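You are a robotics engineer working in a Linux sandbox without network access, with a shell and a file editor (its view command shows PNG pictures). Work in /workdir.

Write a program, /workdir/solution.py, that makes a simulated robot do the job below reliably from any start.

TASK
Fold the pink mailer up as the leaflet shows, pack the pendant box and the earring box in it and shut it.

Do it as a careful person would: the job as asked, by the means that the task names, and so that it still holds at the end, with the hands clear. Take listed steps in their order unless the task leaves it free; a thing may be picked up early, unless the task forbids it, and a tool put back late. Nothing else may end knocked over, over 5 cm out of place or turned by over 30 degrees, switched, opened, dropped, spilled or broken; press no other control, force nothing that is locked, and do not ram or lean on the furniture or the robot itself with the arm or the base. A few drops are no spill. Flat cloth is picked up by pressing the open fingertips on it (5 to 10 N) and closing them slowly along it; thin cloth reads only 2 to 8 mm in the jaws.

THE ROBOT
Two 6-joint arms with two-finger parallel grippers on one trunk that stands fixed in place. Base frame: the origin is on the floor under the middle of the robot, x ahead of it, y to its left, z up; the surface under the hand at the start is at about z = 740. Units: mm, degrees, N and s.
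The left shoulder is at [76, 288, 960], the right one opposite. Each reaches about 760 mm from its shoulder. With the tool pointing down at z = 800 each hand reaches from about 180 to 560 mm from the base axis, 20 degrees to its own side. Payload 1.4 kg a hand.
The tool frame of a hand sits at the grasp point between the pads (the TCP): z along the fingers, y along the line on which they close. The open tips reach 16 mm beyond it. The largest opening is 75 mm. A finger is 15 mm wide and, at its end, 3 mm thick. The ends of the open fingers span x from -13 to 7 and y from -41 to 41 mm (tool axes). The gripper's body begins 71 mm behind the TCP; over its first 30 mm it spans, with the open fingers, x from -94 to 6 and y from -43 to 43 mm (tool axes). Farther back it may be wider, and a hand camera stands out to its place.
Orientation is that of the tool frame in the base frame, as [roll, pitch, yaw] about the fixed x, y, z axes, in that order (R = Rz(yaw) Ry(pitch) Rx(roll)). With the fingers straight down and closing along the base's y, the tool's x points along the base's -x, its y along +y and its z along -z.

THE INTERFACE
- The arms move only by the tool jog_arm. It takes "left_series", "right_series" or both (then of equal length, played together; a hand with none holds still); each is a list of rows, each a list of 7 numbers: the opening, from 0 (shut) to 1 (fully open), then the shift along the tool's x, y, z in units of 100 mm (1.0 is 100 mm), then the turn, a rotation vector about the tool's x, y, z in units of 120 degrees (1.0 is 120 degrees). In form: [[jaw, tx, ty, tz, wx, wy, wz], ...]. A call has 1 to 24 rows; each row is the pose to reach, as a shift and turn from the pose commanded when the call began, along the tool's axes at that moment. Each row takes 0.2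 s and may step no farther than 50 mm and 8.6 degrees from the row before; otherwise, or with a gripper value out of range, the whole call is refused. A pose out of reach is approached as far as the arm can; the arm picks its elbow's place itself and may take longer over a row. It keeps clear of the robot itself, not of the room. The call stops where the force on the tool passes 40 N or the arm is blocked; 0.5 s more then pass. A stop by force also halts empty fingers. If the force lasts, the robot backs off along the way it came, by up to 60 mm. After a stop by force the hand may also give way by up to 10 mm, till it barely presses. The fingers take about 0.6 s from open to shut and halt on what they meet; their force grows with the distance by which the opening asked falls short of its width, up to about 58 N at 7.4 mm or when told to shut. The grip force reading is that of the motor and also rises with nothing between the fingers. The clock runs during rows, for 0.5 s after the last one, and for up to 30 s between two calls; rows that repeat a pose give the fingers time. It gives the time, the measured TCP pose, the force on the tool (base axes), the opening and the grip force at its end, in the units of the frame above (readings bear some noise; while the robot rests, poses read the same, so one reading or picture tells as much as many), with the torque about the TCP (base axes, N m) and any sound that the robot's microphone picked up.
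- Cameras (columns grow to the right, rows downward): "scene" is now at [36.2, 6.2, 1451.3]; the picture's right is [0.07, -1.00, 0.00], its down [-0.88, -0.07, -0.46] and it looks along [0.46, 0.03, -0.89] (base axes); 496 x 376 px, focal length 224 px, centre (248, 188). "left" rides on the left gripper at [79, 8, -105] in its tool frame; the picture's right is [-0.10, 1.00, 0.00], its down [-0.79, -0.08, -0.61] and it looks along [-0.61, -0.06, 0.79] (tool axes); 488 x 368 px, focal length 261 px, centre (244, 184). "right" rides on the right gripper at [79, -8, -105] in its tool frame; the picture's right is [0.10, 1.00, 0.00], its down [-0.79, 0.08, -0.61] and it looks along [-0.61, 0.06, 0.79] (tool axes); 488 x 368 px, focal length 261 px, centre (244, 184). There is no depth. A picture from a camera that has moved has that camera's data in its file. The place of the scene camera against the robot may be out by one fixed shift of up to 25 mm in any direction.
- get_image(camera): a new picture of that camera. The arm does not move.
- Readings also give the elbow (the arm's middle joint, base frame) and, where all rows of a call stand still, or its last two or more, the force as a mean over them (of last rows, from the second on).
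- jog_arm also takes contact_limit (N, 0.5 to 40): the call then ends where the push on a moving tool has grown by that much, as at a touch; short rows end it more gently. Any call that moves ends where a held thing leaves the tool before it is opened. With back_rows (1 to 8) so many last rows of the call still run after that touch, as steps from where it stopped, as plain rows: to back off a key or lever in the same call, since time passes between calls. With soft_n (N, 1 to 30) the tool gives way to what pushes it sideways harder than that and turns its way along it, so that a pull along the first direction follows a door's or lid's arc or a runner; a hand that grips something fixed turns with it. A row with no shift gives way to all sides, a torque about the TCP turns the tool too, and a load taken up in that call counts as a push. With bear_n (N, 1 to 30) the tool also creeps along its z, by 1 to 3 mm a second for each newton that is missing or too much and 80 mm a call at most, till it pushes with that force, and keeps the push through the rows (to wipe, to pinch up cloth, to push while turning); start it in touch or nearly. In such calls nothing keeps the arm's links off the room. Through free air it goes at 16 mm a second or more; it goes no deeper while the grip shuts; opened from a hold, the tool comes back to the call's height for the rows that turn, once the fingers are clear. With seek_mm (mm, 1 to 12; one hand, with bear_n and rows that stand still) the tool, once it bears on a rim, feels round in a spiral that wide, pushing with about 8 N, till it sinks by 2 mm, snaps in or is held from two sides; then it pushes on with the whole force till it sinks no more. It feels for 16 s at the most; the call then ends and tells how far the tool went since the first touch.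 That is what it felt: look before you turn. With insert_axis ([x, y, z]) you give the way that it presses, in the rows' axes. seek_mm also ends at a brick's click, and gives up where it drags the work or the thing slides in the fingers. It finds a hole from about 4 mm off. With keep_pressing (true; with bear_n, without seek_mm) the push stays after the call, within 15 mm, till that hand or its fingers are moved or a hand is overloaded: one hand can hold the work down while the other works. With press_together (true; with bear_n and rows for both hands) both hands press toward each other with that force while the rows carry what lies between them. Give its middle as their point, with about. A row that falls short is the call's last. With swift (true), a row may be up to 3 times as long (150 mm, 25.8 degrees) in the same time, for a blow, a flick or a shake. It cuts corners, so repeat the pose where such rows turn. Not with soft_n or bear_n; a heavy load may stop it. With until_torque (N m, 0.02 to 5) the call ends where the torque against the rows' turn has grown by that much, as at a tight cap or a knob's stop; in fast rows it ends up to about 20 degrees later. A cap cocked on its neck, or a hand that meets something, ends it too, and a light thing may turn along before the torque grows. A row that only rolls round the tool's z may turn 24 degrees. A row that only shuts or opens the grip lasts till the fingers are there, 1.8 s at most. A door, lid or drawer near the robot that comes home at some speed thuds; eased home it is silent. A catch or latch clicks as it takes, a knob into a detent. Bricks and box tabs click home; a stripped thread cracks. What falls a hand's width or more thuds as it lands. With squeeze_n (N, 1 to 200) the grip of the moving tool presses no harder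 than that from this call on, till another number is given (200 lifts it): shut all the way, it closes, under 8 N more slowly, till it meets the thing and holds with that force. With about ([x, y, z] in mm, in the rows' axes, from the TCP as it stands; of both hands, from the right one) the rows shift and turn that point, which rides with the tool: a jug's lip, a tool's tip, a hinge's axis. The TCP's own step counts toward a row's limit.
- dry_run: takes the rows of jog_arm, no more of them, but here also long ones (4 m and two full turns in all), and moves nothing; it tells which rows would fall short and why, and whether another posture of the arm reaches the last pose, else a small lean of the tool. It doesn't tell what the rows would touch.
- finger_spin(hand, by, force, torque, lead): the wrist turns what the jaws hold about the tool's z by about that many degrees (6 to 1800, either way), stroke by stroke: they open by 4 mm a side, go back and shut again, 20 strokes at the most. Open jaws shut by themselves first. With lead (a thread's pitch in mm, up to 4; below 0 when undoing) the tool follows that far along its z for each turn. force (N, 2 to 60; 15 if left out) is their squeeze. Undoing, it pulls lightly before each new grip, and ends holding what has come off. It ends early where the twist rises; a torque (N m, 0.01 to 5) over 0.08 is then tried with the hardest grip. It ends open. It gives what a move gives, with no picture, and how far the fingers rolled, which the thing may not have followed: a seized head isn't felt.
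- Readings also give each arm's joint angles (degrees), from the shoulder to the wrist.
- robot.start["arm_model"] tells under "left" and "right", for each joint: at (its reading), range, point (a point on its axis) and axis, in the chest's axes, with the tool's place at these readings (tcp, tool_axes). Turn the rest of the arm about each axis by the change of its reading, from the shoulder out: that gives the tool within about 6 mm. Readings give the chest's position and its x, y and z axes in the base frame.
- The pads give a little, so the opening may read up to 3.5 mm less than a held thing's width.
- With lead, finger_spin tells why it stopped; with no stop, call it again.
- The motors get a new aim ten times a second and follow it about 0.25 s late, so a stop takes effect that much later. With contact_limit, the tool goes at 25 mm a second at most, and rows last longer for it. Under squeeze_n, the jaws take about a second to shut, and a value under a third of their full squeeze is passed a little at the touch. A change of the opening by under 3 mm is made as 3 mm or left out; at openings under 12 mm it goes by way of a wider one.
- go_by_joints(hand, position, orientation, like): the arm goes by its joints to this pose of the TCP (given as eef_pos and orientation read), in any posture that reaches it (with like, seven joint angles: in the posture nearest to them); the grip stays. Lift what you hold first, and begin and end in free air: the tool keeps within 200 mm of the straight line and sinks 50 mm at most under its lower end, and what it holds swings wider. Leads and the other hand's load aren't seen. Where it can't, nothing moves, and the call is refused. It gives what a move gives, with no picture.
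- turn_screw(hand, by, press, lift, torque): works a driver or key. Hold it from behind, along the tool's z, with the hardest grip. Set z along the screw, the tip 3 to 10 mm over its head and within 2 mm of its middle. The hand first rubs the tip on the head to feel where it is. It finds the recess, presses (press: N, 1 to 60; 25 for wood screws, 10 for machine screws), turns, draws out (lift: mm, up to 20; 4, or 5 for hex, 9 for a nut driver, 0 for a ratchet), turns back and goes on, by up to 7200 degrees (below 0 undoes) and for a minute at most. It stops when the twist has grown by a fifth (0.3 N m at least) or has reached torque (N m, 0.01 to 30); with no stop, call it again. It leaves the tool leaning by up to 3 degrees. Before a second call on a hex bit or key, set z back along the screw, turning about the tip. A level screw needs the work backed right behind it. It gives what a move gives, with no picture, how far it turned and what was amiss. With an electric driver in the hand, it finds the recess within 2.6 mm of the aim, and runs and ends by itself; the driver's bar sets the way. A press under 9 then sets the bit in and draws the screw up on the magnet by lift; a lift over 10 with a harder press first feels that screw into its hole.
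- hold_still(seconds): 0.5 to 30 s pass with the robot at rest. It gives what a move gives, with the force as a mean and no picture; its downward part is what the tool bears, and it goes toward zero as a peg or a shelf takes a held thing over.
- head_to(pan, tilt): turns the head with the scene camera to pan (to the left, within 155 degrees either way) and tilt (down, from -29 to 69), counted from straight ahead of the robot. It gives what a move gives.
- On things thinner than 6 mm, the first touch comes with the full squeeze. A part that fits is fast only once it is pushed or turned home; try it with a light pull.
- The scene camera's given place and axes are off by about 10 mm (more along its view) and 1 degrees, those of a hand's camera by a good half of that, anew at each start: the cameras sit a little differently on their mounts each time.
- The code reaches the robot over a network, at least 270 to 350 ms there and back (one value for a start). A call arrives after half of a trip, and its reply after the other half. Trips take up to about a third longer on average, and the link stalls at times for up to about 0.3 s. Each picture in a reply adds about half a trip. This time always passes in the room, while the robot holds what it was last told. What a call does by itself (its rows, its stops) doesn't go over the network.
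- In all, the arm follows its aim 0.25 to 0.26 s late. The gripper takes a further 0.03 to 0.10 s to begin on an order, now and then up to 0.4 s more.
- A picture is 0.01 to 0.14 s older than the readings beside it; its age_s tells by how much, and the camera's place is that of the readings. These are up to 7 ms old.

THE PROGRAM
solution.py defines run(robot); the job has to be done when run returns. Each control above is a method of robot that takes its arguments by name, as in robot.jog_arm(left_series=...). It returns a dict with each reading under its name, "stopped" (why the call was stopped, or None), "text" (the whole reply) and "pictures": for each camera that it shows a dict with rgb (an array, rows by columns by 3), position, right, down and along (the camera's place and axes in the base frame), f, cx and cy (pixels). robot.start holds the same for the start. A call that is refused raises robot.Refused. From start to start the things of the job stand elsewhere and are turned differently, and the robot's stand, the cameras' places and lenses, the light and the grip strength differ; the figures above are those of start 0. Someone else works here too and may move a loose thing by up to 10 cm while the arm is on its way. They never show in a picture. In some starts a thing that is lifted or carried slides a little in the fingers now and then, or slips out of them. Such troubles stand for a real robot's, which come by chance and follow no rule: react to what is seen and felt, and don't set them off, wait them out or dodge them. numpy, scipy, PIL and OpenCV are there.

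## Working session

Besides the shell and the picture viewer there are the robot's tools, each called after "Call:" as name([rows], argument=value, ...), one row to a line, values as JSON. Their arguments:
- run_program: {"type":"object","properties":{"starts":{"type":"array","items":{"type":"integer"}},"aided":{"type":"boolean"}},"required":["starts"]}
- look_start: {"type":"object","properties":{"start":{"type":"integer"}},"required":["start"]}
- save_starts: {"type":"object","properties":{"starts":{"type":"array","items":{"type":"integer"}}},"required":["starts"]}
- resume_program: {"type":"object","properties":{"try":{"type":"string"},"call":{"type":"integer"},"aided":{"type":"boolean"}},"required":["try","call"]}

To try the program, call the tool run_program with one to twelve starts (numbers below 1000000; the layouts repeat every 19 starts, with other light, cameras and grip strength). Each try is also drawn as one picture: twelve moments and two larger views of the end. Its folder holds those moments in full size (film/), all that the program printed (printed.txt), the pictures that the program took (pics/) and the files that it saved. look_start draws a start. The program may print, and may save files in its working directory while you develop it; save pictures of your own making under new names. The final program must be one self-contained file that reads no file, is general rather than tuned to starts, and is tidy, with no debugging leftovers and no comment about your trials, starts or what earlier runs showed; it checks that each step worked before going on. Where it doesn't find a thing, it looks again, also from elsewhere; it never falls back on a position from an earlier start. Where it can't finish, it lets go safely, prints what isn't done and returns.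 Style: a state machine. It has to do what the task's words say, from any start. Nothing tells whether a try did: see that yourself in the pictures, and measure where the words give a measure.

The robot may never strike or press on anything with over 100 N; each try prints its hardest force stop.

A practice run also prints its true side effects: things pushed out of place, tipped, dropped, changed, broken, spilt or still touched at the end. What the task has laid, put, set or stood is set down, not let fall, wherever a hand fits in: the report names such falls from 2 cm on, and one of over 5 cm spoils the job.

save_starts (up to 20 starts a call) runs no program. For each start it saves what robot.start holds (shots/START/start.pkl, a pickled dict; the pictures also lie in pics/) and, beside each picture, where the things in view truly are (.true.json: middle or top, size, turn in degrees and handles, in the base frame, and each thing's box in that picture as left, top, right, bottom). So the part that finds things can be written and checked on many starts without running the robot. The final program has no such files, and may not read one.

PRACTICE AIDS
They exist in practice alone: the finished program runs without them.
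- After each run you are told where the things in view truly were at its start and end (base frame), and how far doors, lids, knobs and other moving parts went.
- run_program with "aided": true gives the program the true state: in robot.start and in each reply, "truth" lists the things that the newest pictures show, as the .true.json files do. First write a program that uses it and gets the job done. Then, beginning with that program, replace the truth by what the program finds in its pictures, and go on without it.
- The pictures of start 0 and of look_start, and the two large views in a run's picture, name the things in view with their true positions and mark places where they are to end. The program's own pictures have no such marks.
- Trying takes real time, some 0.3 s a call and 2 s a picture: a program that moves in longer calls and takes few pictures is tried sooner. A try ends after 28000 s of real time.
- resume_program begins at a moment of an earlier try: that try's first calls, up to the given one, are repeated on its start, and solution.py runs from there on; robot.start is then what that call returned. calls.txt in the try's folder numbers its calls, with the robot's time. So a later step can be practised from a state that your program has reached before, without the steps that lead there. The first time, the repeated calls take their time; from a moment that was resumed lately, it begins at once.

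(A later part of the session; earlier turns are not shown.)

```bash
cd /workdir; cat src/a_geom.py src/c_mailer.py
```

```text
"""Folds the pink mailer, packs the pendant box and the earring box in it, and shuts it.

Units are mm, degrees and N. "World" is the robot's base frame. The mailer's own frame has its
origin on the table under the middle of the base, X toward the lid, Y to the left and Z up.
"""
import itertools
import re
from dataclasses import dataclass, field, replace

import cv2
import numpy as np
from scipy.ndimage import gaussian_filter1d
from scipy.optimize import least_squares
from scipy.spatial.transform import Rotation

TABLE = 740.0
EX, EY, EZ = np.eye(3)
SIDE = {"left": 1, "right": -1}
OTHER = {"left": "right", "right": "left"}


class Trouble(Exception):
    """A step did not go as planned; the state machine looks again and decides anew."""


# ---------------------------------------------------------------- geometry

def sin(deg):
    return np.sin(np.radians(deg))


def cos(deg):
    return np.cos(np.radians(deg))


def atan2(y, x):
    return np.degrees(np.arctan2(y, x))


def wrap(deg):
    return (deg + 180) % 360 - 180


def norm(v):
    return np.linalg.norm(v, axis=-1)


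def dot(a, b):
    return np.sum(a * b, axis=-1)


def vec(x, y, z):
    return np.stack(np.broadcast_arrays(x, y, z), axis=-1).astype(float)


def turn(rotvec):
    return Rotation.from_rotvec(np.array(rotvec, float), degrees=True).as_matrix()


def rotvec(matrix):
    return Rotation.from_matrix(matrix).as_rotvec(degrees=True)


def heading(deg):
    return vec(cos(deg), sin(deg), 0)


def tool(camera, lean=0, toward=0):
    """Orientation of a hand that points down with its camera on the side `camera` (an azimuth),
    after its wrist has leant over by `lean` toward the azimuth `toward`."""
    return turn(lean * heading(toward + 90)) @ turn((camera - 180) * EZ) @ np.diag([-1.0, 1, -1])


def line(a, b, step):
    a, b = np.asarray(a, float), np.asarray(b, float)
    return np.linspace(a, b, int(norm(b - a) / step) + 2)


def sheet(corner, along, across, step):
    """Points that cover a parallelogram."""
    return (line(corner, corner + along, step)[:, None] + line(0 * across, across, step)).reshape(-1, 3)


def balls(points, radius=0.0):
    return np.c_[points, np.full(len(points), radius)]


# ---------------------------------------------------------------- the mailer

CARD = 3.0
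HALF_LENGTH, HALF_WIDTH, WALL = 54.0, 88.0, 63.2
EAR_HINGE, WING_HINGE, TOP_HINGE, INNER_HINGE, WALL_END = 84.7, 77.2, 151.0, 158.0, 219.2
LID_HINGE, TUCK_HINGE, TUCK_END = 117.2, 222.3, 281.0


@dataclass
class Panel:
    parent: str          # the panel it hangs on
    hinge: np.ndarray    # a point of its crease on the flat blank
    outward: np.ndarray  # the way it lies from that crease on the flat blank
    outline: np.ndarray  # its corners on the flat blank, anticlockwise

    def __post_init__(self):
        self.hinge, self.outward = vec(*self.hinge, CARD / 2), vec(*self.outward, 0)
        outline = np.array(self.outline, np.float32)
        self.outline = (outline if cv2.contourArea(outline, True) > 0 else outline[::-1]).astype(float)
        corner, size = outline.min(0), np.ptp(outline, axis=0)
        grid = sheet(vec(*corner, 0), size[0] * EX, size[1] * EY, 14)[:, :2]
        inside = [p for p in grid if cv2.pointPolygonTest(outline, tuple(p), True) > 5]
        rim = [line(a, b, 8)[1:] for a, b in zip(outline, np.roll(outline, -1, 0))]
        points = np.concatenate(rim + [np.reshape(inside, (-1, 2))])
        self.points = vec(*points.T, CARD / 2)


def blank():
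    """The panels of the flat mailer; each comes after the one it hangs on."""
    def both_halves(half):
        return half + [(x, -y) for x, y in half[::-1]]

    notch = [(-LID_HINGE + 10.7 * sin(a), 10.7 * cos(a)) for a in (0, 30, 60, 85)]
    rounding = [(259 + 22 * sin(a), 50.8 + 22 * cos(a)) for a in (0, 22.5, 45, 67.5, 90)]
    ear = [(57.4, EAR_HINGE), (115.2, EAR_HINGE), (113.6, 110.3), (99.3, 135), (61, 135), (57.4, 131.3)]
    wing = [(216, WING_HINGE), (197.3, 131.3), (164.3, 131.3), (150, 121.5), (139, 112), (130.5, 102), (125, 93),
            (121.5, 85), (120.3, WING_HINGE)]
    tab = [(48.4, WALL_END), (38, WALL_END), (38, 222), (19, 222), (19, WALL_END)]
    inner = [(51.4, INNER_HINGE)] + tab + [(-x, y) for x, y in tab[::-1]] + [(-51.4, INNER_HINGE)]
    panels = {
        "base": Panel("", (0, 0), (1, 0), both_halves([(-HALF_LENGTH, HALF_WIDTH), (HALF_LENGTH, HALF_WIDTH)])),
        "front wall": Panel("base", (-HALF_LENGTH, 0), (-1, 0),
                            both_halves([(-HALF_LENGTH, EAR_HINGE), (-LID_HINGE, EAR_HINGE)] + notch)),
        "back wall": Panel("base", (HALF_LENGTH, 0), (1, 0),
                           both_halves([(HALF_LENGTH, EAR_HINGE), (LID_HINGE, EAR_HINGE)])),
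        "lid": Panel("back wall", (LID_HINGE, 0), (1, 0),
                     both_halves([(LID_HINGE, WING_HINGE), (TUCK_HINGE, WING_HINGE)])),
        "tuck flap": Panel("lid", (TUCK_HINGE, 0), (1, 0), both_halves([(TUCK_HINGE, 72.8)] + rounding)),
    }
    for side, s in SIDE.items():
        def add(name, parent, hinge, outline):
            panels[f"{side} {name}"] = Panel(parent, (0, s * hinge), (0, s), np.array(outline) * [1, s])

        add("front ear", "front wall", EAR_HINGE, np.array(ear) * [-1, 1])
        add("back ear", "back wall", EAR_HINGE, ear)
        add("lid wing", "lid", WING_HINGE, wing)
        add("outer wall", "base", HALF_WIDTH,
            [(55.6, HALF_WIDTH), (55.6, TOP_HINGE), (-55.6, TOP_HINGE), (-55.6, HALF_WIDTH)])
        add("wall top", f"{side} outer wall", TOP_HINGE,
            [(55.6, TOP_HINGE), (55.6, INNER_HINGE), (-55.6, INNER_HINGE), (-55.6, TOP_HINGE)])
        add("inner wall", f"{side} wall top", INNER_HINGE, inner)
    return panels


PANELS = blank()
CREASES = [name for name in PANELS if name != "base"]


@dataclass
class Mailer:
    """Where the mailer stands, and how far each of its creases is folded."""
    x: float
    y: float
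    yaw: float
    folds: dict = field(default_factory=lambda: dict.fromkeys(CREASES, 0.0))

    @property
    def origin(self):
        return vec(self.x, self.y, TABLE)

    @property
    def axes(self):
        return turn(self.yaw * EZ)

    def world(self, points):
        return self.origin + np.asarray(points, float) @ self.axes.T

    def local(self, points):
        return (points - self.origin) @ self.axes

    def folded(self, folds):
        return replace(self, folds={**self.folds, **folds})

    def frames(self):
        """For each panel, the turn and shift that take it from the flat blank to the mailer's frame."""
        frames = {"base": (np.eye(3), np.zeros(3))}
        turns = turn([self.folds[name] * np.cross(PANELS[name].outward, EZ) for name in CREASES])
        for name, fold in zip(CREASES, turns):
            panel = PANELS[name]
            axes, shift = frames[panel.parent]
            frames[name] = axes @ fold, shift + axes @ (panel.hinge - fold @ panel.hinge)
        return frames

    def place(self, name, point):
        """Where a point of the flat blank, riding on that panel, is in the mailer's frame."""
        axes, shift = self.frames()[name]
        return shift + np.asarray(point, float) @ axes.T

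    def outline(self, names=PANELS):
        frames = self.frames()
        points = [frames[name][1] + PANELS[name].points @ frames[name][0].T for name in names]
        return balls(self.world(np.concatenate(points)), CARD / 2)
```

```bash
cd /workdir; cat src/b_arm.py src/e_motion.py
```

```text
# ---------------------------------------------------------------- the arms

JOINT_LOW = np.array([-148.0, -88, 22, -88, 2, -118])
JOINT_HIGH = np.array([173.0, 118, 175, 88, 178, 118])
UPPER_ARM, FOREARM, ELBOW_BEND, WRIST_LINK = 264.0, 252.24, 13.755, 73.95
WRIST = np.array([-44.0, 0, -166.3])             # wrist centre in the tool frame
TIP = np.array([-2.0, 0, 16])                    # midway between the fingertips, in the tool frame
OPEN = 75.0
STIFFNESS = np.radians([80, 80, 80, 10, 10, 10])  # N m per degree of lag
PLAY = np.array([.15, .42, .35, .28, .25, .28])  # lag that friction leaves in each joint
FLEX = np.array([.07, .07, .07, .8, .8, .8])     # degrees per N m that the motors do not read
LINK_MASS = np.array([1.3, .9, .45, .4, .55])
ROOM_SIDE = 660.0                                # the arms keep within this of the robot's middle
PIVOT = np.array([400.0, 0, TABLE])


class Chain:
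    """Nominal forward kinematics of an arm, for one posture or an array of them."""

    def __init__(self, hand, q):
        s = SIDE[hand]
        q = np.moveaxis(np.asarray(q, float), -1, 0)
        out = heading(-s * q[0])
        across = np.cross(EZ, out)

        def link(angle):
            return out * sin(angle)[..., None] + EZ * cos(angle)[..., None]

        self.root = np.array([60, 300.0 * s, 960]) + 0 * out
        self.shoulder = self.root + 20 * out
        self.elbow = self.shoulder + UPPER_ARM * link(q[1])
        self.knuckle = self.elbow + FOREARM * link(q[1] + q[2] - ELBOW_BEND)
        last = link(q[1] + q[2] + q[3])
        self.wrist = self.knuckle + WRIST_LINK * last
        self.swing = np.cross(last, across)
        swing, roll = (s * (q[4] - 90))[..., None], (-s * q[5])[..., None]
        y, z = across * cos(swing) - last * sin(swing), last * cos(swing) + across * sin(swing)
        self.axes = np.stack([y * sin(roll) - self.swing * cos(roll), y * cos(roll) + self.swing * sin(roll), z], -1)
        self.tcp = self.wrist - self.axes @ WRIST
        self.joint_axes = np.stack([-s * EZ + 0 * out, across, across, across, s * self.swing, -s * z], -2)
        self.joint_places = np.stack([self.root, self.shoulder, self.elbow, self.knuckle, self.wrist, self.wrist], -2)

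    def torques(self, point, force):
        """Joint torques with which `point` pushes with `force`."""
        lever = (point[..., None, :] - self.joint_places) / 1000
        return dot(np.cross(self.joint_axes, lever), np.asarray(force, float)[..., None, :])

    def weight(self):
        """Joint torques that the arm's own weight exerts."""
        z = self.axes[..., 2]
        centres = [(self.shoulder + self.elbow) / 2, (self.elbow + self.knuckle) / 2, (self.knuckle + self.wrist) / 2,
                   self.wrist + 30 * z, self.wrist + 90 * z + 10 * self.axes[..., 0]]
        return sum(self.torques(c, -9.81 * m * EZ) * (np.arange(6) <= k + 1)
                   for k, (c, m) in enumerate(zip(centres, LINK_MASS)))


def inverse(hand, tcp, axes):
    """Nominal joint angles for TCP poses. Out of reach, the elbow comes out below its range."""
    s = SIDE[hand]
    wrist = tcp + axes @ WRIST - [60, 300.0 * s, 960]
    azimuth = atan2(wrist[..., 1], wrist[..., 0])
    out = heading(azimuth)
    across, z = np.cross(EZ, out), axes[..., 2]
    last = z - across * dot(z, across)[..., None]
    last = last / norm(last)[..., None]
    swing = atan2(dot(z, across), dot(z, last))
    y = across * cos(swing)[..., None] - last * sin(swing)[..., None]
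    roll = atan2(dot(axes[..., 0], y), dot(axes[..., 1], y))
    knuckle = wrist - WRIST_LINK * last - 20 * out
    a, b = dot(knuckle, out), knuckle[..., 2]
    c = (a * a + b * b - UPPER_ARM ** 2 - FOREARM ** 2) / (2 * UPPER_ARM * FOREARM)
    bend = np.degrees(np.arccos(np.clip(c, -1, 1))) - 100 * np.maximum(c - 1, 0)
    shoulder = atan2(a, b) - atan2(FOREARM * sin(bend), UPPER_ARM + FOREARM * cos(bend))
    elbow = bend + ELBOW_BEND
    pitch = wrap(atan2(dot(last, out), last[..., 2]) - shoulder - elbow)
    return np.stack([-s * azimuth, shoulder, elbow, pitch, 90 + s * swing, -s * roll], -1)


def joint_margin(q):
    return np.minimum(q - JOINT_LOW, JOINT_HIGH - q).min(-1)


def hand_distance(points, opening):
    """Distances of points, given in the tool frame, from the fingers and from the rest of the hand."""
    x, y, z = points[..., 0], np.abs(points[..., 1]), points[..., 2]
    depth, gap = 16 - z, y - opening / 2
    fingers = np.maximum.reduce([-depth, depth - 90, x - 6, (-6.5 - depth - x) * .707, -gap,
                                 (gap - 1.5 - .29 * depth) * .96])
    body = np.maximum.reduce([z + 71, -101 - z, x - 6, -94 - x, y - np.maximum(45, opening / 2 + 27)])
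    neck = np.maximum.reduce([z + 101, -190 - z, np.hypot(x + 44, y) - 32])
    camera = np.sqrt((x - np.clip(x, -14, 81)) ** 2 + y ** 2 + (z + 108) ** 2) - 5 - 18 * (x > 55)
    return fingers, np.minimum.reduce([body, neck, camera])


def hand_balls(opening):
    """Balls that outline a hand, in the tool frame."""
    points = [sheet(vec(-94, -max(45, opening / 2 + 27), z), 100 * EX, 2 * max(45, opening / 2 + 27) * EY, 25)
              for z in (-71, -101)]
    for s, depth in itertools.product((1, -1), (0, 20, 40, 60, 85)):
        y = s * (opening / 2 + 1.5 + .29 * depth)
        points.append(line([5.5, y, 16 - depth], [-6.5 - depth, y, 16 - depth], 25))
    return np.r_[balls(np.concatenate(points)), [[81, 0, -108, 23], [30, 0, -108, 6], [-44, 0, -130, 32]]]


def link_balls(chain):
    """Balls that outline an arm from its shoulder to its wrist."""
    places = [chain.wrist, chain.wrist - 55 * chain.swing, chain.knuckle]
    places += [chain.knuckle + (chain.elbow - chain.knuckle) * t for t in (.2, .4, .6, .8, 1)]
    places += [chain.elbow + (chain.shoulder - chain.elbow) * t for t in (.25, .5)]
    places = np.stack(places, -2)
    return np.concatenate([places, np.full(places.shape[:-1] + (1,), 38.0)], -1)


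class Arm:
    """One arm: what its motors read, what it was last told, and how its true pose differs.

    `errors` holds the joints' offsets (0:6), the shift and turn of the camera on its mount (6:12),
    those of the whole arm (12:18), and how much more than FLEX the big and small joints sag (18:20).
    """

    def __init__(self, hand, start):
        self.hand, self.errors = hand, np.zeros(20)
        self.read(start)
        chain, picture = Chain(hand, self.q), start["pictures"][hand]
        axes = Rotation.from_matrix(np.column_stack([picture[k] for k in ("right", "down", "along")])).as_matrix()
        self.mount = chain.axes.T @ (picture["position"] - chain.tcp), chain.axes.T @ axes
        self.jaw, self.drift = min(self.opening, OPEN), np.zeros(6)
        self.halt()

    def read(self, reply):
        axes = Rotation.from_euler("xyz", reply[self.hand + "_orientation"], degrees=True).as_matrix()
        self.q = inverse(self.hand, np.array(reply[self.hand + "_eef_pos"], float), axes)
        self.opening = reply[self.hand + "_opening"]

    def halt(self):
        """After a stop, the robot's command is where the arm stands."""
        self.command, self.target = self.q.copy(), self.q.copy()
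        self.trim, self.push = np.zeros(6), np.zeros(6)

    def sag(self, q, errors):
        return errors[:6] + FLEX * (1 + np.repeat(errors[18:], 3)) * Chain(self.hand, q).weight()

    def frame(self, q, errors=None):
        """True place and axes of the tool at the readings q."""
        errors = self.errors if errors is None else errors
        chain, tilt = Chain(self.hand, q + self.sag(q, errors)), turn(errors[15:18])
        return PIVOT + (chain.tcp - PIVOT) @ tilt.T + errors[12:15], tilt @ chain.axes

    def tip(self, q=None):
        tcp, axes = self.frame(self.q if q is None else q)
        return tcp + axes @ TIP, axes

    def camera(self, q, errors=None):
        errors = self.errors if errors is None else errors
        tcp, axes = self.frame(q, errors)
        return tcp + axes @ (self.mount[0] + errors[6:9]), axes @ turn(errors[9:12]) @ self.mount[1]

    def posture(self, tip, axes):
        """The readings at which the fingertips truly have this pose."""
        tilt = turn(self.errors[15:18])
        q = inverse(self.hand, PIVOT + (tip - axes @ TIP - PIVOT - self.errors[12:15]) @ tilt, tilt.T @ axes)
        return q - self.sag(q - self.errors[:6], self.errors)

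    def outline(self, q, opening):
        """Balls that outline the hand and the arm in one posture."""
        (tcp, axes), hand = self.frame(q), hand_balls(opening)
        return np.r_[np.c_[tcp + hand[:, :3] @ axes.T, hand[:, 3]], link_balls(Chain(self.hand, q))]

    def clearance(self, postures, opening, obstacles):
        """For each posture, how far the fingers and the rest of the arm keep from the obstacle balls."""
        tcp, axes = self.frame(postures)
        fingers, rest = hand_distance((obstacles[:, :3] - tcp[:, None]) @ axes, np.reshape(opening, (-1, 1)))
        links = link_balls(Chain(self.hand, postures))
        centres = links[..., :3]
        squares = dot(centres, centres)[..., None] - 2 * centres @ obstacles[:, :3].T
        arm = np.sqrt(np.abs(squares.min(1) + dot(obstacles[:, :3], obstacles[:, :3]))) - links[0, 0, 3]
        return (fingers - obstacles[:, 3]).min(1), (np.minimum(rest, arm) - obstacles[:, 3]).min(1)

    def headroom(self, postures, opening):
        """For each posture, how far the fingers and the rest of the arm keep from the table and the room's sides."""
        (tcp, axes), hand = self.frame(postures), hand_balls(opening)
        links = link_balls(Chain(self.hand, postures))
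        centres = np.concatenate([tcp[:, None] + hand[:, :3] @ axes.transpose(0, 2, 1), links[..., :3]], 1)
        room = np.minimum(centres[..., 2] - TABLE, ROOM_SIDE - np.abs(centres[..., 1])) - np.r_[hand[:, 3], links[0, :, 3]]
        tips = np.r_[hand[:, 2] > -40, np.zeros(links.shape[1], bool)]
        return room[:, tips].min(1), room[:, ~tips].min(1)


# ---------------------------------------------------------------- moving the arms

ROBOT_BODY = np.r_[balls(sheet(vec(100, -430, 880), 62 * EX, 860 * EY, 25), 14),
                   balls(sheet(vec(150, -430, 780), 70 * EZ, 860 * EY, 25), 23)]
MOST_ROWS = 24
MOST_LEAD = 100.0    # a command farther ahead of the hand counts as blocked
PARK = {hand: (vec(300, 400 * s, 960), tool(180 + 15 * s)) for hand, s in SIDE.items()}


@dataclass
class Aim:
    """A pose for a hand, in the mailer's frame."""
    place: np.ndarray          # where the working point is to be
    axes: np.ndarray
    jaw: float = 0.0           # opening in mm
    force: tuple = (0, 0, 0)   # what the working point is to push with
    point: tuple = (0, 0, 0)   # the working point, from midway between the tips, in the tool's axes

    def moved(self, shift, **changes):
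        return replace(self, place=np.add(self.place, shift), **changes)

    def drawn_back(self, distance, **changes):
        return self.moved(-distance * self.axes[:, 2], **changes)

    def tip(self, mailer):
        return mailer.world(self.place - self.axes @ self.point), mailer.axes @ self.axes


class Motion:
    """Moves the soft arms: each command leads its target by the friction and the load to be expected."""

    def __init__(self, robot):
        self.robot = robot
        self.arms = {hand: Arm(hand, robot.start) for hand in SIDE}
        self.mailer = None
        self.things = {}

    # -- commands

    def jog(self, series, **options):
        """Plays (joint command, opening) rows of equal number for one hand or both."""
        rows, last = {hand: [] for hand in series}, {hand: self.arms[hand].command for hand in series}
        for step in zip(*series.values()):
            ends = [Chain(hand, [last[hand], q]) for hand, (q, _) in zip(series, step)]
            parts = 1 + int(max(max(norm(c.tcp[1] - c.tcp[0]) / 45, norm(rotvec(c.axes[0].T @ c.axes[1])) / 8)
                                for c in ends))
            for hand, (q, jaw) in zip(series, step):
                rows[hand] += [(between, jaw) for between in np.linspace(last[hand], q, parts + 1)[1:]]
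                last[hand] = q
        arguments = {}
        for hand in rows:
            arm, (commands, jaws) = self.arms[hand], zip(*rows[hand][:MOST_ROWS])
            start, chain = Chain(hand, arm.command), Chain(hand, commands)
            arguments[hand + "_series"] = np.c_[np.clip(np.array(jaws) / OPEN, 0, 1), (chain.tcp - start.tcp) @ start.axes / 100,
                                                rotvec(start.axes.T @ chain.axes) / 120].tolist()
            arm.command, arm.jaw = commands[-1], jaws[-1]
        reply, done = self.robot.jog_arm(**arguments, **options), MOST_ROWS
        for arm in self.arms.values():
            arm.read(reply)
        slip = re.search(r"row (\d+).*left the tool", reply["stopped"] or "")
        if slip:
            done = int(slip[1])
            for hand in rows:
                self.arms[hand].command = self.arms[hand].q
                rows[hand] += rows[hand][-1:]
        elif reply["stopped"] or "short" in reply["text"]:
            for hand in rows:
                self.arms[hand].halt()
            raise Trouble(f"an arm stopped: {reply['stopped'] or 'it fell short of its aim'}")
        if len(rows[hand]) > done:
            self.jog({hand: rest[done:] for hand, rest in rows.items()}, **options)

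    def lead(self, hand, targets, jaws, pushes):
        arm, rows = self.arms[hand], []
        if (joint_margin(np.array(targets)) < np.minimum(1, joint_margin(arm.target) - .5)).any():
            raise Trouble(f"the {hand} hand cannot reach its aim")
        for q, jaw, push in zip(targets, jaws, pushes):
            arm.drift = np.clip(arm.drift + (q - arm.target) / .1, -1, 1)
            arm.target, arm.push = q, push
            rows.append((q + PLAY * arm.drift + arm.trim + push * (1 / STIFFNESS + FLEX), jaw))
        return rows

    def move(self, step=12, least=1, **aims):
        """Takes one hand or both through their aims in straight lines, `step` mm a row."""
        series = {hand: [] for hand in aims}
        for ends in zip(*aims.values()):
            legs = [(self.arms[hand].tip(self.arms[hand].target), aim.tip(self.mailer))
                    for hand, aim in zip(aims, ends)]
            count = max(least, *(int(max(norm(b[0] - a[0]), 3 * norm(rotvec(a[1].T @ b[1]))) / step) + 1
                                 for a, b in legs))
            share = np.linspace(0, 1, count + 1)[1:, None]
            for hand, aim, (a, b) in zip(aims, ends, legs):
                arm = self.arms[hand]
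                targets = arm.posture(a[0] + share * (b[0] - a[0]), a[1] @ turn(share * rotvec(a[1].T @ b[1])))
                chain = Chain(hand, targets[-1])
                push = chain.torques(chain.tcp + chain.axes @ (TIP + aim.point), self.mailer.axes @ aim.force)
                push /= max(1, norm(Chain(hand, targets[-1] + push * (1 / STIFFNESS + FLEX)).tcp - chain.tcp) / MOST_LEAD)
                series[hand] += self.lead(hand, targets, arm.jaw + share[:, 0] * (aim.jaw - arm.jaw),
                                          arm.push + share * (push - arm.push))
                arm.jaw = aim.jaw
        self.jog(series)

    def grip(self, hand, jaw, squeeze=200):
        self.jog({hand: [(self.arms[hand].command, jaw)]}, squeeze_n=squeeze)
        return self.arms[hand].opening

    def settle(self, hand, within=1.2):
        """In free air, trims away what friction has left between the target and the readings."""
        arm = self.arms[hand]
        for _ in range(4):
            if norm(arm.tip()[0] - arm.tip(arm.target)[0]) < within:
                return
            miss = arm.target - arm.q
            off = np.abs(miss) > .08
            arm.drift = np.where(off, np.clip(arm.drift + 1.2 * np.sign(miss), -1, 1), arm.drift)
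            arm.trim = arm.trim + .7 * miss * off
            self.jog({hand: self.lead(hand, [arm.target], [arm.jaw], [arm.push])})

    def where(self, hand, point=(0, 0, 0)):
        """Where a working point of the hand has got to, in the mailer's frame."""
        arm = self.arms[hand]
        tip, axes = arm.tip(arm.q - FLEX * STIFFNESS * (arm.command - arm.q - PLAY * arm.drift - arm.trim))
        return self.mailer.local(tip + axes @ point)

    def follow(self, hand, aims, most=5, within=4):
        """Goes through aims against a load, adding up to `most` N wherever the hand lags. Gives the last lag.

        The aims shift with the other hand, which holds the mailer."""
        arm, extra, anchor = self.arms[hand], np.zeros(3), self.where(OTHER[hand])
        for aim in aims:
            for _ in range(5):
                shift = (self.where(OTHER[hand]) - anchor) * [1, 1, 0]
                self.move(step=7, **{hand: [aim.moved(shift, force=aim.force + extra)]})
                lag = aim.place + shift - self.where(hand, aim.point)
                chain = Chain(hand, arm.q)
                levers = chain.torques(chain.tcp + chain.axes @ TIP, self.mailer.axes.T)
                yielding = (levers * np.radians(1000 / STIFFNESS + 1000 * FLEX)) @ levers.T
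                spent = norm(extra) > .95 * most
                extra = extra + .9 * np.linalg.solve(yielding + np.eye(3) / 2, lag)
                extra /= max(1, norm(extra) / most)
                print('    lag', lag, 'force', aim.force, 'extra', extra, 'shift', shift)
                if norm(lag) < within or spent:
                    break
        return lag

    # -- free moves

    def posture(self, hand, aim):
        return self.arms[hand].posture(*aim.tip(self.mailer))

    def obstacles(self, hand):
        other = self.arms[OTHER[hand]]
        around = [ROBOT_BODY, other.outline(other.q, other.jaw) + [0, 0, 0, 15], *self.things.values()]
        return np.concatenate(around + ([self.mailer.outline()] if self.mailer else []))

    def room(self, hand, postures, jaw, obstacles):
        arm = self.arms[hand]
        room = [*arm.clearance(postures, jaw, obstacles), *arm.headroom(postures, jaw)]
        if getattr(arm, "load", 0):
            room.append((norm(obstacles[:, :3] - arm.tip(postures)[0][:, None]) - obstacles[:, 3]).min(1) - arm.load)
        return np.min(room, axis=0)

    def route(self, hand, goal, jaw):
        """Postures between which the arm can go straight by its joints without touching anything."""
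        arm, obstacles = self.arms[hand], self.obstacles(hand)
        ends = np.array([arm.target, goal])
        at_ends, tips = self.room(hand, ends, jaw, obstacles), arm.tip(ends)[0]
        chance = np.random.default_rng(0)

        def spare(postures):
            needed = np.minimum(18, (at_ends[:, None] - 2 + .15 * norm(arm.tip(postures)[0] - tips[:, None])).min(0))
            return np.minimum(self.room(hand, postures, jaw, obstacles) - needed, joint_margin(postures) - 1)

        def free(a, b):
            postures = np.linspace(a, b, int(np.abs(b - a).max() / 2) + 4)
            return all((spare(postures[k::4]) >= 0).all() for k in (2, 0, 1))

        def ways_out(q):
            tip, axes = arm.tip(q)
            shifts = [-b * axes[:, 2] + u * EZ for b, u in ((70, 0), (0, 60), (50, 70), (0, 140), (130, 40))]
            return [[q]] + [[q, p] for p in arm.posture(tip + np.array(shifts), axes) if free(q, p)]

        def grown(tree):
            way = tree[chance.integers(len(tree))]
            tip, axes = arm.tip(way[-1])
            postures = arm.posture(tip + chance.normal(size=(12, 3)) * 45 + 20 * EZ,
                                   turn(chance.normal(size=(12, 3)) * 10) @ axes)
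            best = postures[spare(postures).argmax()]
            return [way + [best]] if free(way[-1], best) else []

        outs, ins, park = ways_out(ends[0]), ways_out(goal), arm.posture(*PARK[hand])
        tried = set()
        for _ in range(250):
            for (i, out), (k, into) in itertools.product(enumerate(outs), enumerate(ins)):
                if (i, k) not in tried and (max(i, k) < 6 or i == len(outs) - 1 and k < 4 or k == len(ins) - 1 and i < 4):
                    tried.add((i, k))
                    if free(out[-1], into[-1]):
                        return out[1:] + into[::-1]
            homeward = [next((way for way in tree[:-4:-1] + tree[:6] if free(way[-1], park)), None) for tree in (outs, ins)]
            if all(homeward):
                return homeward[0][1:] + [park] + homeward[1][::-1]
            outs, ins = (tree + ([] if way else grown(tree)) for tree, way in zip((outs, ins), homeward))
        raise Trouble(f"the {hand} hand finds no free way")

    def swing(self, hand, goal, jaw):
        """Takes an arm through free air to a posture."""
        arm = self.arms[hand]
        if joint_margin(goal) < 1:
            raise Trouble(f"the {hand} hand cannot reach its aim")
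        targets, last = [], arm.target
        for q in self.route(hand, goal, max(jaw, arm.jaw)):
            share = np.linspace(0, 1, int(np.abs(q - last).max() / 5) + 3)[1:, None]
            targets += list(last + (q - last) * (share + share ** 2 * (3 - 2 * share)) / 2)
            last = q
        arm.trim = np.zeros(6)
        self.jog({hand: self.lead(hand, targets, np.linspace(arm.jaw, jaw, len(targets)), np.zeros((len(targets), 6)))})

    def travel(self, hand, aim):
        self.swing(hand, self.posture(hand, aim), aim.jaw)

    def park(self, hand):
        self.swing(hand, self.arms[hand].posture(*PARK[hand]), self.arms[hand].jaw)
```

```bash
cd /workdir; cat src/f_strokes.py
```

```text
# ---------------------------------------------------------------- planning strokes

LEANS = [(0, 0)] + list(itertools.product((12, 24, 36, 46, 55, 64), range(0, 360, 20)))
POSES = np.array([tool(camera, *lean) for camera in range(0, 360, 15) for lean in LEANS])
FINGER = 3.0         # thickness of a fingertip
ELASTIC = 13.0       # a crease springs back fully from this angle


def corner(axes, way):
    """The point of the shut fingertips that leads when they move that way."""
    lead = np.clip(np.einsum("...i,...ij->...j", way, axes) / .15, -1, 1)
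    return vec(1.75 + 6.25 * lead[..., 0], 2 * lead[..., 1], 0)


def lacking(have, need):
    """Cost of having less room than is wanted."""
    return 10 * (np.maximum(need - have, 0) / need) ** 2 + 20 * np.maximum(-have, 0) / need


@dataclass
class Mark:
    """One moment of a stroke: how the mailer stands, where the fingertip is and how it pushes."""
    mailer: Mailer
    place: np.ndarray
    way: np.ndarray
    force: float = 0.0
    gap: float = 0.0     # how far the fingers keep from the card
    slack: float = 8.0   # how far the tip may stay short of its place because the finger's flank touches first

    def ahead(self, gap=10):
        return replace(self, place=self.place - gap * self.way, force=0, gap=gap)


class Strokes(Motion):
    """Chooses how to hold a hand so that only its fingertips touch the card, and does the basic strokes."""

    def postures(self, hand, places, axes, points=(0, 0, 0)):
        tips = places - np.einsum("...ij,...j->...i", axes, np.asarray(points, float))
        return self.arms[hand].posture(self.mailer.world(tips), self.mailer.axes @ axes)

    def cost(self, hand, postures, jaw, card, untouched=None, others=None, force=(0, 0, 0)):
        """How cramped each posture is, among the card, the other things and the balls `others`."""
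        arm, chain = self.arms[hand], Chain(hand, postures)
        commands = postures + (1 / STIFFNESS + FLEX) * chain.torques(chain.tcp + chain.axes @ TIP, force @ self.mailer.axes.T)
        cost = 3 * lacking(np.minimum(joint_margin(postures), joint_margin(commands) + 5), 16)
        cost += lacking(arm.headroom(postures, jaw)[1], 20)
        cost += lacking(np.min(arm.clearance(postures, jaw, np.concatenate([ROBOT_BODY, *self.things.values()])), 0), 30)
        if np.any(force):
            cost += 3 * lacking(np.min(arm.clearance(commands, jaw, ROBOT_BODY), 0), 15)
            cost += 5 * (norm(Chain(hand, commands).tcp - chain.tcp) / MOST_LEAD) ** 4
        cost += lacking(arm.clearance(postures, jaw, card)[1], 26)
        if untouched is not None and len(untouched):
            cost += lacking(arm.clearance(postures, jaw, untouched)[0], 14)
        if others is not None:
            cost += lacking(np.min(arm.clearance(postures, jaw, others), 0) - 25, 40)
        return cost

    def standing(self, mailer, but=()):
        """The card that stands clear of the table."""
        card = mailer.outline([name for name in PANELS if name not in but] + ["base"])
        return card[card[:, 2] > TABLE + 2 * CARD]

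    def best(self, hand, options, touched=(), others=None, bias=0):
        """Of several lists of aims, the one that leaves the most room."""
        costs = np.zeros(len(options)) + bias
        for aims in zip(*options):
            postures = self.postures(hand, *(np.array([getattr(a, k) for a in aims]) for k in ("place", "axes", "point")))
            able = (joint_margin(postures) > 3) & np.isfinite(costs)
            costs[~able] = np.inf
            if able.any():
                costs[able] += self.cost(hand, postures[able], aims[0].jaw, self.mailer.outline(),
                                         self.standing(self.mailer, touched), others,
                                         np.array([a.force for a in aims])[able])
        self.note(hand, costs.min(), options[costs.argmin()])
        if costs.min() > 150:
            self.explain(hand, options)
            raise Trouble(f"the {hand} hand has no room for its stroke")
        return options[costs.argmin()]

    def plan(self, hand, marks, touched, others=None, poses=POSES):
        """Aims with which the shut fingers push the touched panels through the marks."""
        arm, steps = self.arms[hand], []
        for mark in marks:
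            points = corner(poses, mark.way)
            able = joint_margin(self.postures(hand, mark.place, poses, points)) > 4
            axes, points, back = poses[able], points[able], np.full(able.sum(), 40.0)
            pushed = mark.mailer.outline(touched)
            for _ in range(7):
                postures = self.postures(hand, mark.place - back[:, None] * mark.way, axes, points)
                back = np.clip(back - arm.clearance(postures, 0, pushed)[0] + .7 * mark.gap, 0, 40)
            postures = self.postures(hand, mark.place - back[:, None] * mark.way, axes, points)
            cost = self.cost(hand, postures, 0, mark.mailer.outline(), self.standing(mark.mailer, touched), others,
                             mark.force * mark.way)
            cost += (back / mark.slack) ** 2 + lacking(arm.headroom(postures, 0)[0], 4) + 1e3 * (joint_margin(postures) < 3)
            kept = np.argsort(cost)[:500]
            steps.append([values[kept] for values in (cost, postures, axes, points, back)])
        if min(len(step[0]) for step in steps) == 0:
            raise Trouble(f"the {hand} hand cannot reach the {touched[0]}")
        total, links = steps[0][0], []
        for before, after in zip(steps, steps[1:]):
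            change = after[1][:, None] - before[1]
            ways = total + dot(change, change) / 300
            links.append(ways.argmin(1))
            total = ways.min(1) + after[0]
        if total.min() > 150:
            raise Trouble(f"the {hand} hand has no room at the {touched[0]}")
        chosen = [total.argmin()]
        for link in links[::-1]:
            chosen.insert(0, link[chosen[0]])
        aims = [Aim(mark.place - back[k] * mark.way, axes[k], 0, mark.force * mark.way, points[k])
                for mark, (_, _, axes, points, back), k in zip(marks, steps, chosen)]
        self.note(hand, np.array([s[0][k] for s, k in zip(steps, chosen)]), aims, [s[4][k] for s, k in zip(steps, chosen)])
        return aims

    def swept(self, hand, aims):
        return np.concatenate([self.arms[hand].outline(self.posture(hand, aim), aim.jaw) for aim in aims])

    def mark_on(self, name, angle, point, moment, panel=None):
        """The mark for pushing from outside on a point of the flat blank, with the crease `name` at that angle."""
        mailer = self.mailer.folded({name: angle})
        axes, shift = mailer.frames()[panel or name]
        radius = (vec(*point, 0) - PANELS[name].hinge) @ PANELS[name].outward
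        bent = np.clip((angle - self.mailer.folds[name]) / ELASTIC, 0, 1)
        return Mark(mailer, shift + axes @ vec(*point, 0), axes[:, 2], bent * moment / radius)

    # -- holding the card down

    def hold(self, hand, places, card, others, force=20):
        """Pins the mailer to the table with shut fingers, clear of the given card and of the balls `others`."""
        poses = POSES[::3][POSES[::3, 2, 2] < -cos(47)]
        options = [[Aim(vec(*place, CARD), axes, 0, -force * EZ, corner(axes, -EZ))] for place in places for axes in poses]
        postures = np.concatenate([self.postures(hand, vec(*place, CARD), poses, corner(poses, -EZ)) for place in places])
        able = joint_margin(postures) > 8
        bias = np.tile(8 * (1 + poses[:, 2, 2]), len(places)) + np.where(able, 0, np.inf)
        bias[able] += self.cost(hand, postures[able], 0, card, card)
        aim = replace(self.best(hand, options, others=others, bias=bias)[0], force=0 * EZ)
        self.travel(hand, aim.moved(25 * EZ))
        self.move(**{hand: [aim.moved(3 * EZ)]})
        self.settle(hand, 2)
        self.move(least=2, **{hand: [replace(aim, force=-f * EZ) for f in (3, force / 2, force)]})
        return aim

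    def let_go(self, hand, aim):
        self.move(least=2, **{hand: [replace(aim, force=-3 * EZ), aim.moved(25 * EZ)]})

    # -- lifting a flat panel by its edge

    def hook(self, hand, edges, azimuth, angle=30, press=20, squeeze=7):
        """One fingertip pins the card behind a crease while the other draws the panel's edge up."""
        out, axis, half = heading(azimuth), heading(azimuth + 90), 37.0

        def aim(edge, axes, swing=0, width=half, force=0, share=1, jaw=None):
            way = np.sign(axes[:, 1] @ out)
            pin = corner(axes, -EZ) * EX - way * width * EY
            point = pin + way * width * (1 - share) * EY
            axes = turn(-swing * axis) @ axes
            place = vec(*edge, CARD) - 2 * half * out + axes @ (point - pin)
            return Aim(place, axes, 2 * width if jaw is None else jaw, -force * EZ, point)

        starts = [(edge, turn(2.4 * axis) @ turn(tilt * out) @ tool(azimuth + side), abs(tilt))
                  for edge in edges for tilt in range(-30, 31, 10) for side in (90, -90)]
        options = [[aim(edge, axes, force=press), aim(edge, axes, angle, force=press)] for edge, axes, _ in starts]
        chosen = self.best(hand, options, bias=[(t / 15) ** 2 for *_, t in starts])
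        start = next(s[:2] for s, option in zip(starts, options) if option is chosen)
        feeler = aim(*start, -2, share=-1).moved(2.6 * EZ)
        self.travel(hand, feeler.moved(7 * out + 30 * EZ))
        self.move(**{hand: [feeler.moved(7 * out + 3 * EZ)]})
        self.settle(hand)
        self.move(least=3, **{hand: [feeler.moved(7 * out, force=-2.5 * EZ), feeler.moved(-3 * out, force=-2.5 * (EZ + out))]})
        self.show(hand)
        shift = (self.where(hand, feeler.point) - feeler.place) * [1, 1, 0]
        self.move(least=2, **{hand: [aim(*start, force=f, share=s).moved(shift) for f, s in ((press / 2, .2), (press, .6))]})
        width = min(half, (self.grip(hand, 0, squeeze) or 70) / 2)
        self.show(hand)
        self.move(step=24, **{hand: [aim(*start, swing, width, press, 1, 0).moved(shift) for swing in (0, angle)]})
        self.look_held(hand)
        self.grip(hand, OPEN)
        self.move(**{hand: [aim(*start, .6 * angle).moved(shift), aim(*start, .5 * angle).moved(shift + 45 * EZ)]})

    def scoop(self, name, edge, depth, slope, axes):
        """Aims that slip one finger under a panel's raised edge, tilt the panel to `slope` and close on it."""
        jaw, edge, out = 24, vec(*edge, 0), PANELS[name].outward
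        lower = corner(axes, -EZ) * EX - np.sign(axes[2, 1]) * jaw / 2 * EY
        held = self.mailer.folded({name: slope}).place(name, edge - depth * out + CARD / 2 * EZ)
        aim = Aim(edge + 7 * out + FINGER * abs(axes[2, 1]) * EZ, axes, jaw, point=lower)
        return [aim, aim.moved(-13 * out + 1.5 * EZ), replace(aim, place=held, force=EZ - out),
                Aim(held, axes, CARD + 2, EZ - out, lower * EX)]

    def slip_under(self, hand, aims):
        """Feels for the table at the first aim, and goes through the others from just above it."""
        self.travel(hand, aims[0].moved(25 * EZ))
        self.move(**{hand: [aims[0].moved(5 * EZ)]})
        self.settle(hand)
        self.move(least=4, **{hand: [aims[0].moved(-3 * EZ, force=-1.5 * EZ)]})
        shift = (self.where(hand, aims[0].point) - aims[0].place) * EZ
        print('   table at', shift)
        self.move(least=2, **{hand: [aims[0].moved(shift + 2 * EZ)]})
        self.settle(hand, 1)
        self.show(hand)
        self.move(step=4, least=2, **{hand: [aim.moved(shift) for aim in aims[1:]]})

    def riding(self, aim, name, before, after):
        """Where an aim that rides on a panel comes to when the folds change."""
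        (a, p), (b, q) = (self.mailer.folded(folds).frames()[name] for folds in (before, after))
        return replace(aim, place=b @ a.T @ (aim.place - p) + q, axes=b @ a.T @ aim.axes)

    # -- carrying the blank

    def carry(self, x, y, yaw, spot, clamp=5, press=3):
        """Clamps the blank between both hands, by an edge on either side, and slides it over the table."""
        start, goal = self.mailer, Mailer(x, y, yaw, self.mailer.folds)
        aims = {}
        for hand, s in SIDE.items():
            options = []
            for tilt in range(0, 45, 5):
                axes = turn(-tilt * EY) @ tool(180, 11, 90 * s)
                aim = Aim(vec(spot[0], s * (spot[1] + 1.5), 0), axes, point=(7.5 * min(1, tilt / 10), 0, 0))
                options.append([aim, self.carried(aim, goal)])
            aims[hand] = self.best(hand, options, PANELS, bias=np.arange(len(options)) * .3)[0]
            self.travel(hand, aims[hand].moved((0, 12 * s, 30)))

        def both(make):
            return {hand: make(aims[hand], s) for hand, s in SIDE.items()}

        def along(aim, s):
            poses = np.linspace([start.x, start.y, start.yaw], [x, y, yaw], 9)[1:]
            path = [self.carried(replace(aim, force=(0, -s * clamp, -press)), Mailer(*pose)) for pose in poses]
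            way = path[-1].place - aim.place
            return [replace(a, force=a.force + .9 * press * way / max(norm(way), 20)) for a in path]

        self.move(step=6, **both(lambda a, s: [a.moved(12 * s * EY, force=-press * EZ)]))
        self.move(step=3, least=4, **both(lambda a, s: [replace(a, force=(0, -s * f, -press)) for f in (3, clamp + 1)]))
        self.show(*SIDE)
        self.move(step=8, **both(along))
        self.mailer = goal
        self.show(*SIDE)
        self.move(step=8, least=3, **both(lambda a, s: [a.moved(12 * s * EY, force=-EZ), a.moved((0, 24 * s, 8)),
                                                        a.moved((0, 28 * s, 50))]))

    def carried(self, aim, goal):
        """Where an aim that rides with the mailer comes to when the mailer goes to `goal`."""
        spin = self.mailer.axes.T @ goal.axes
        return replace(aim, place=self.mailer.local(goal.world(aim.place)), axes=spin @ aim.axes, force=spin @ aim.force)
```

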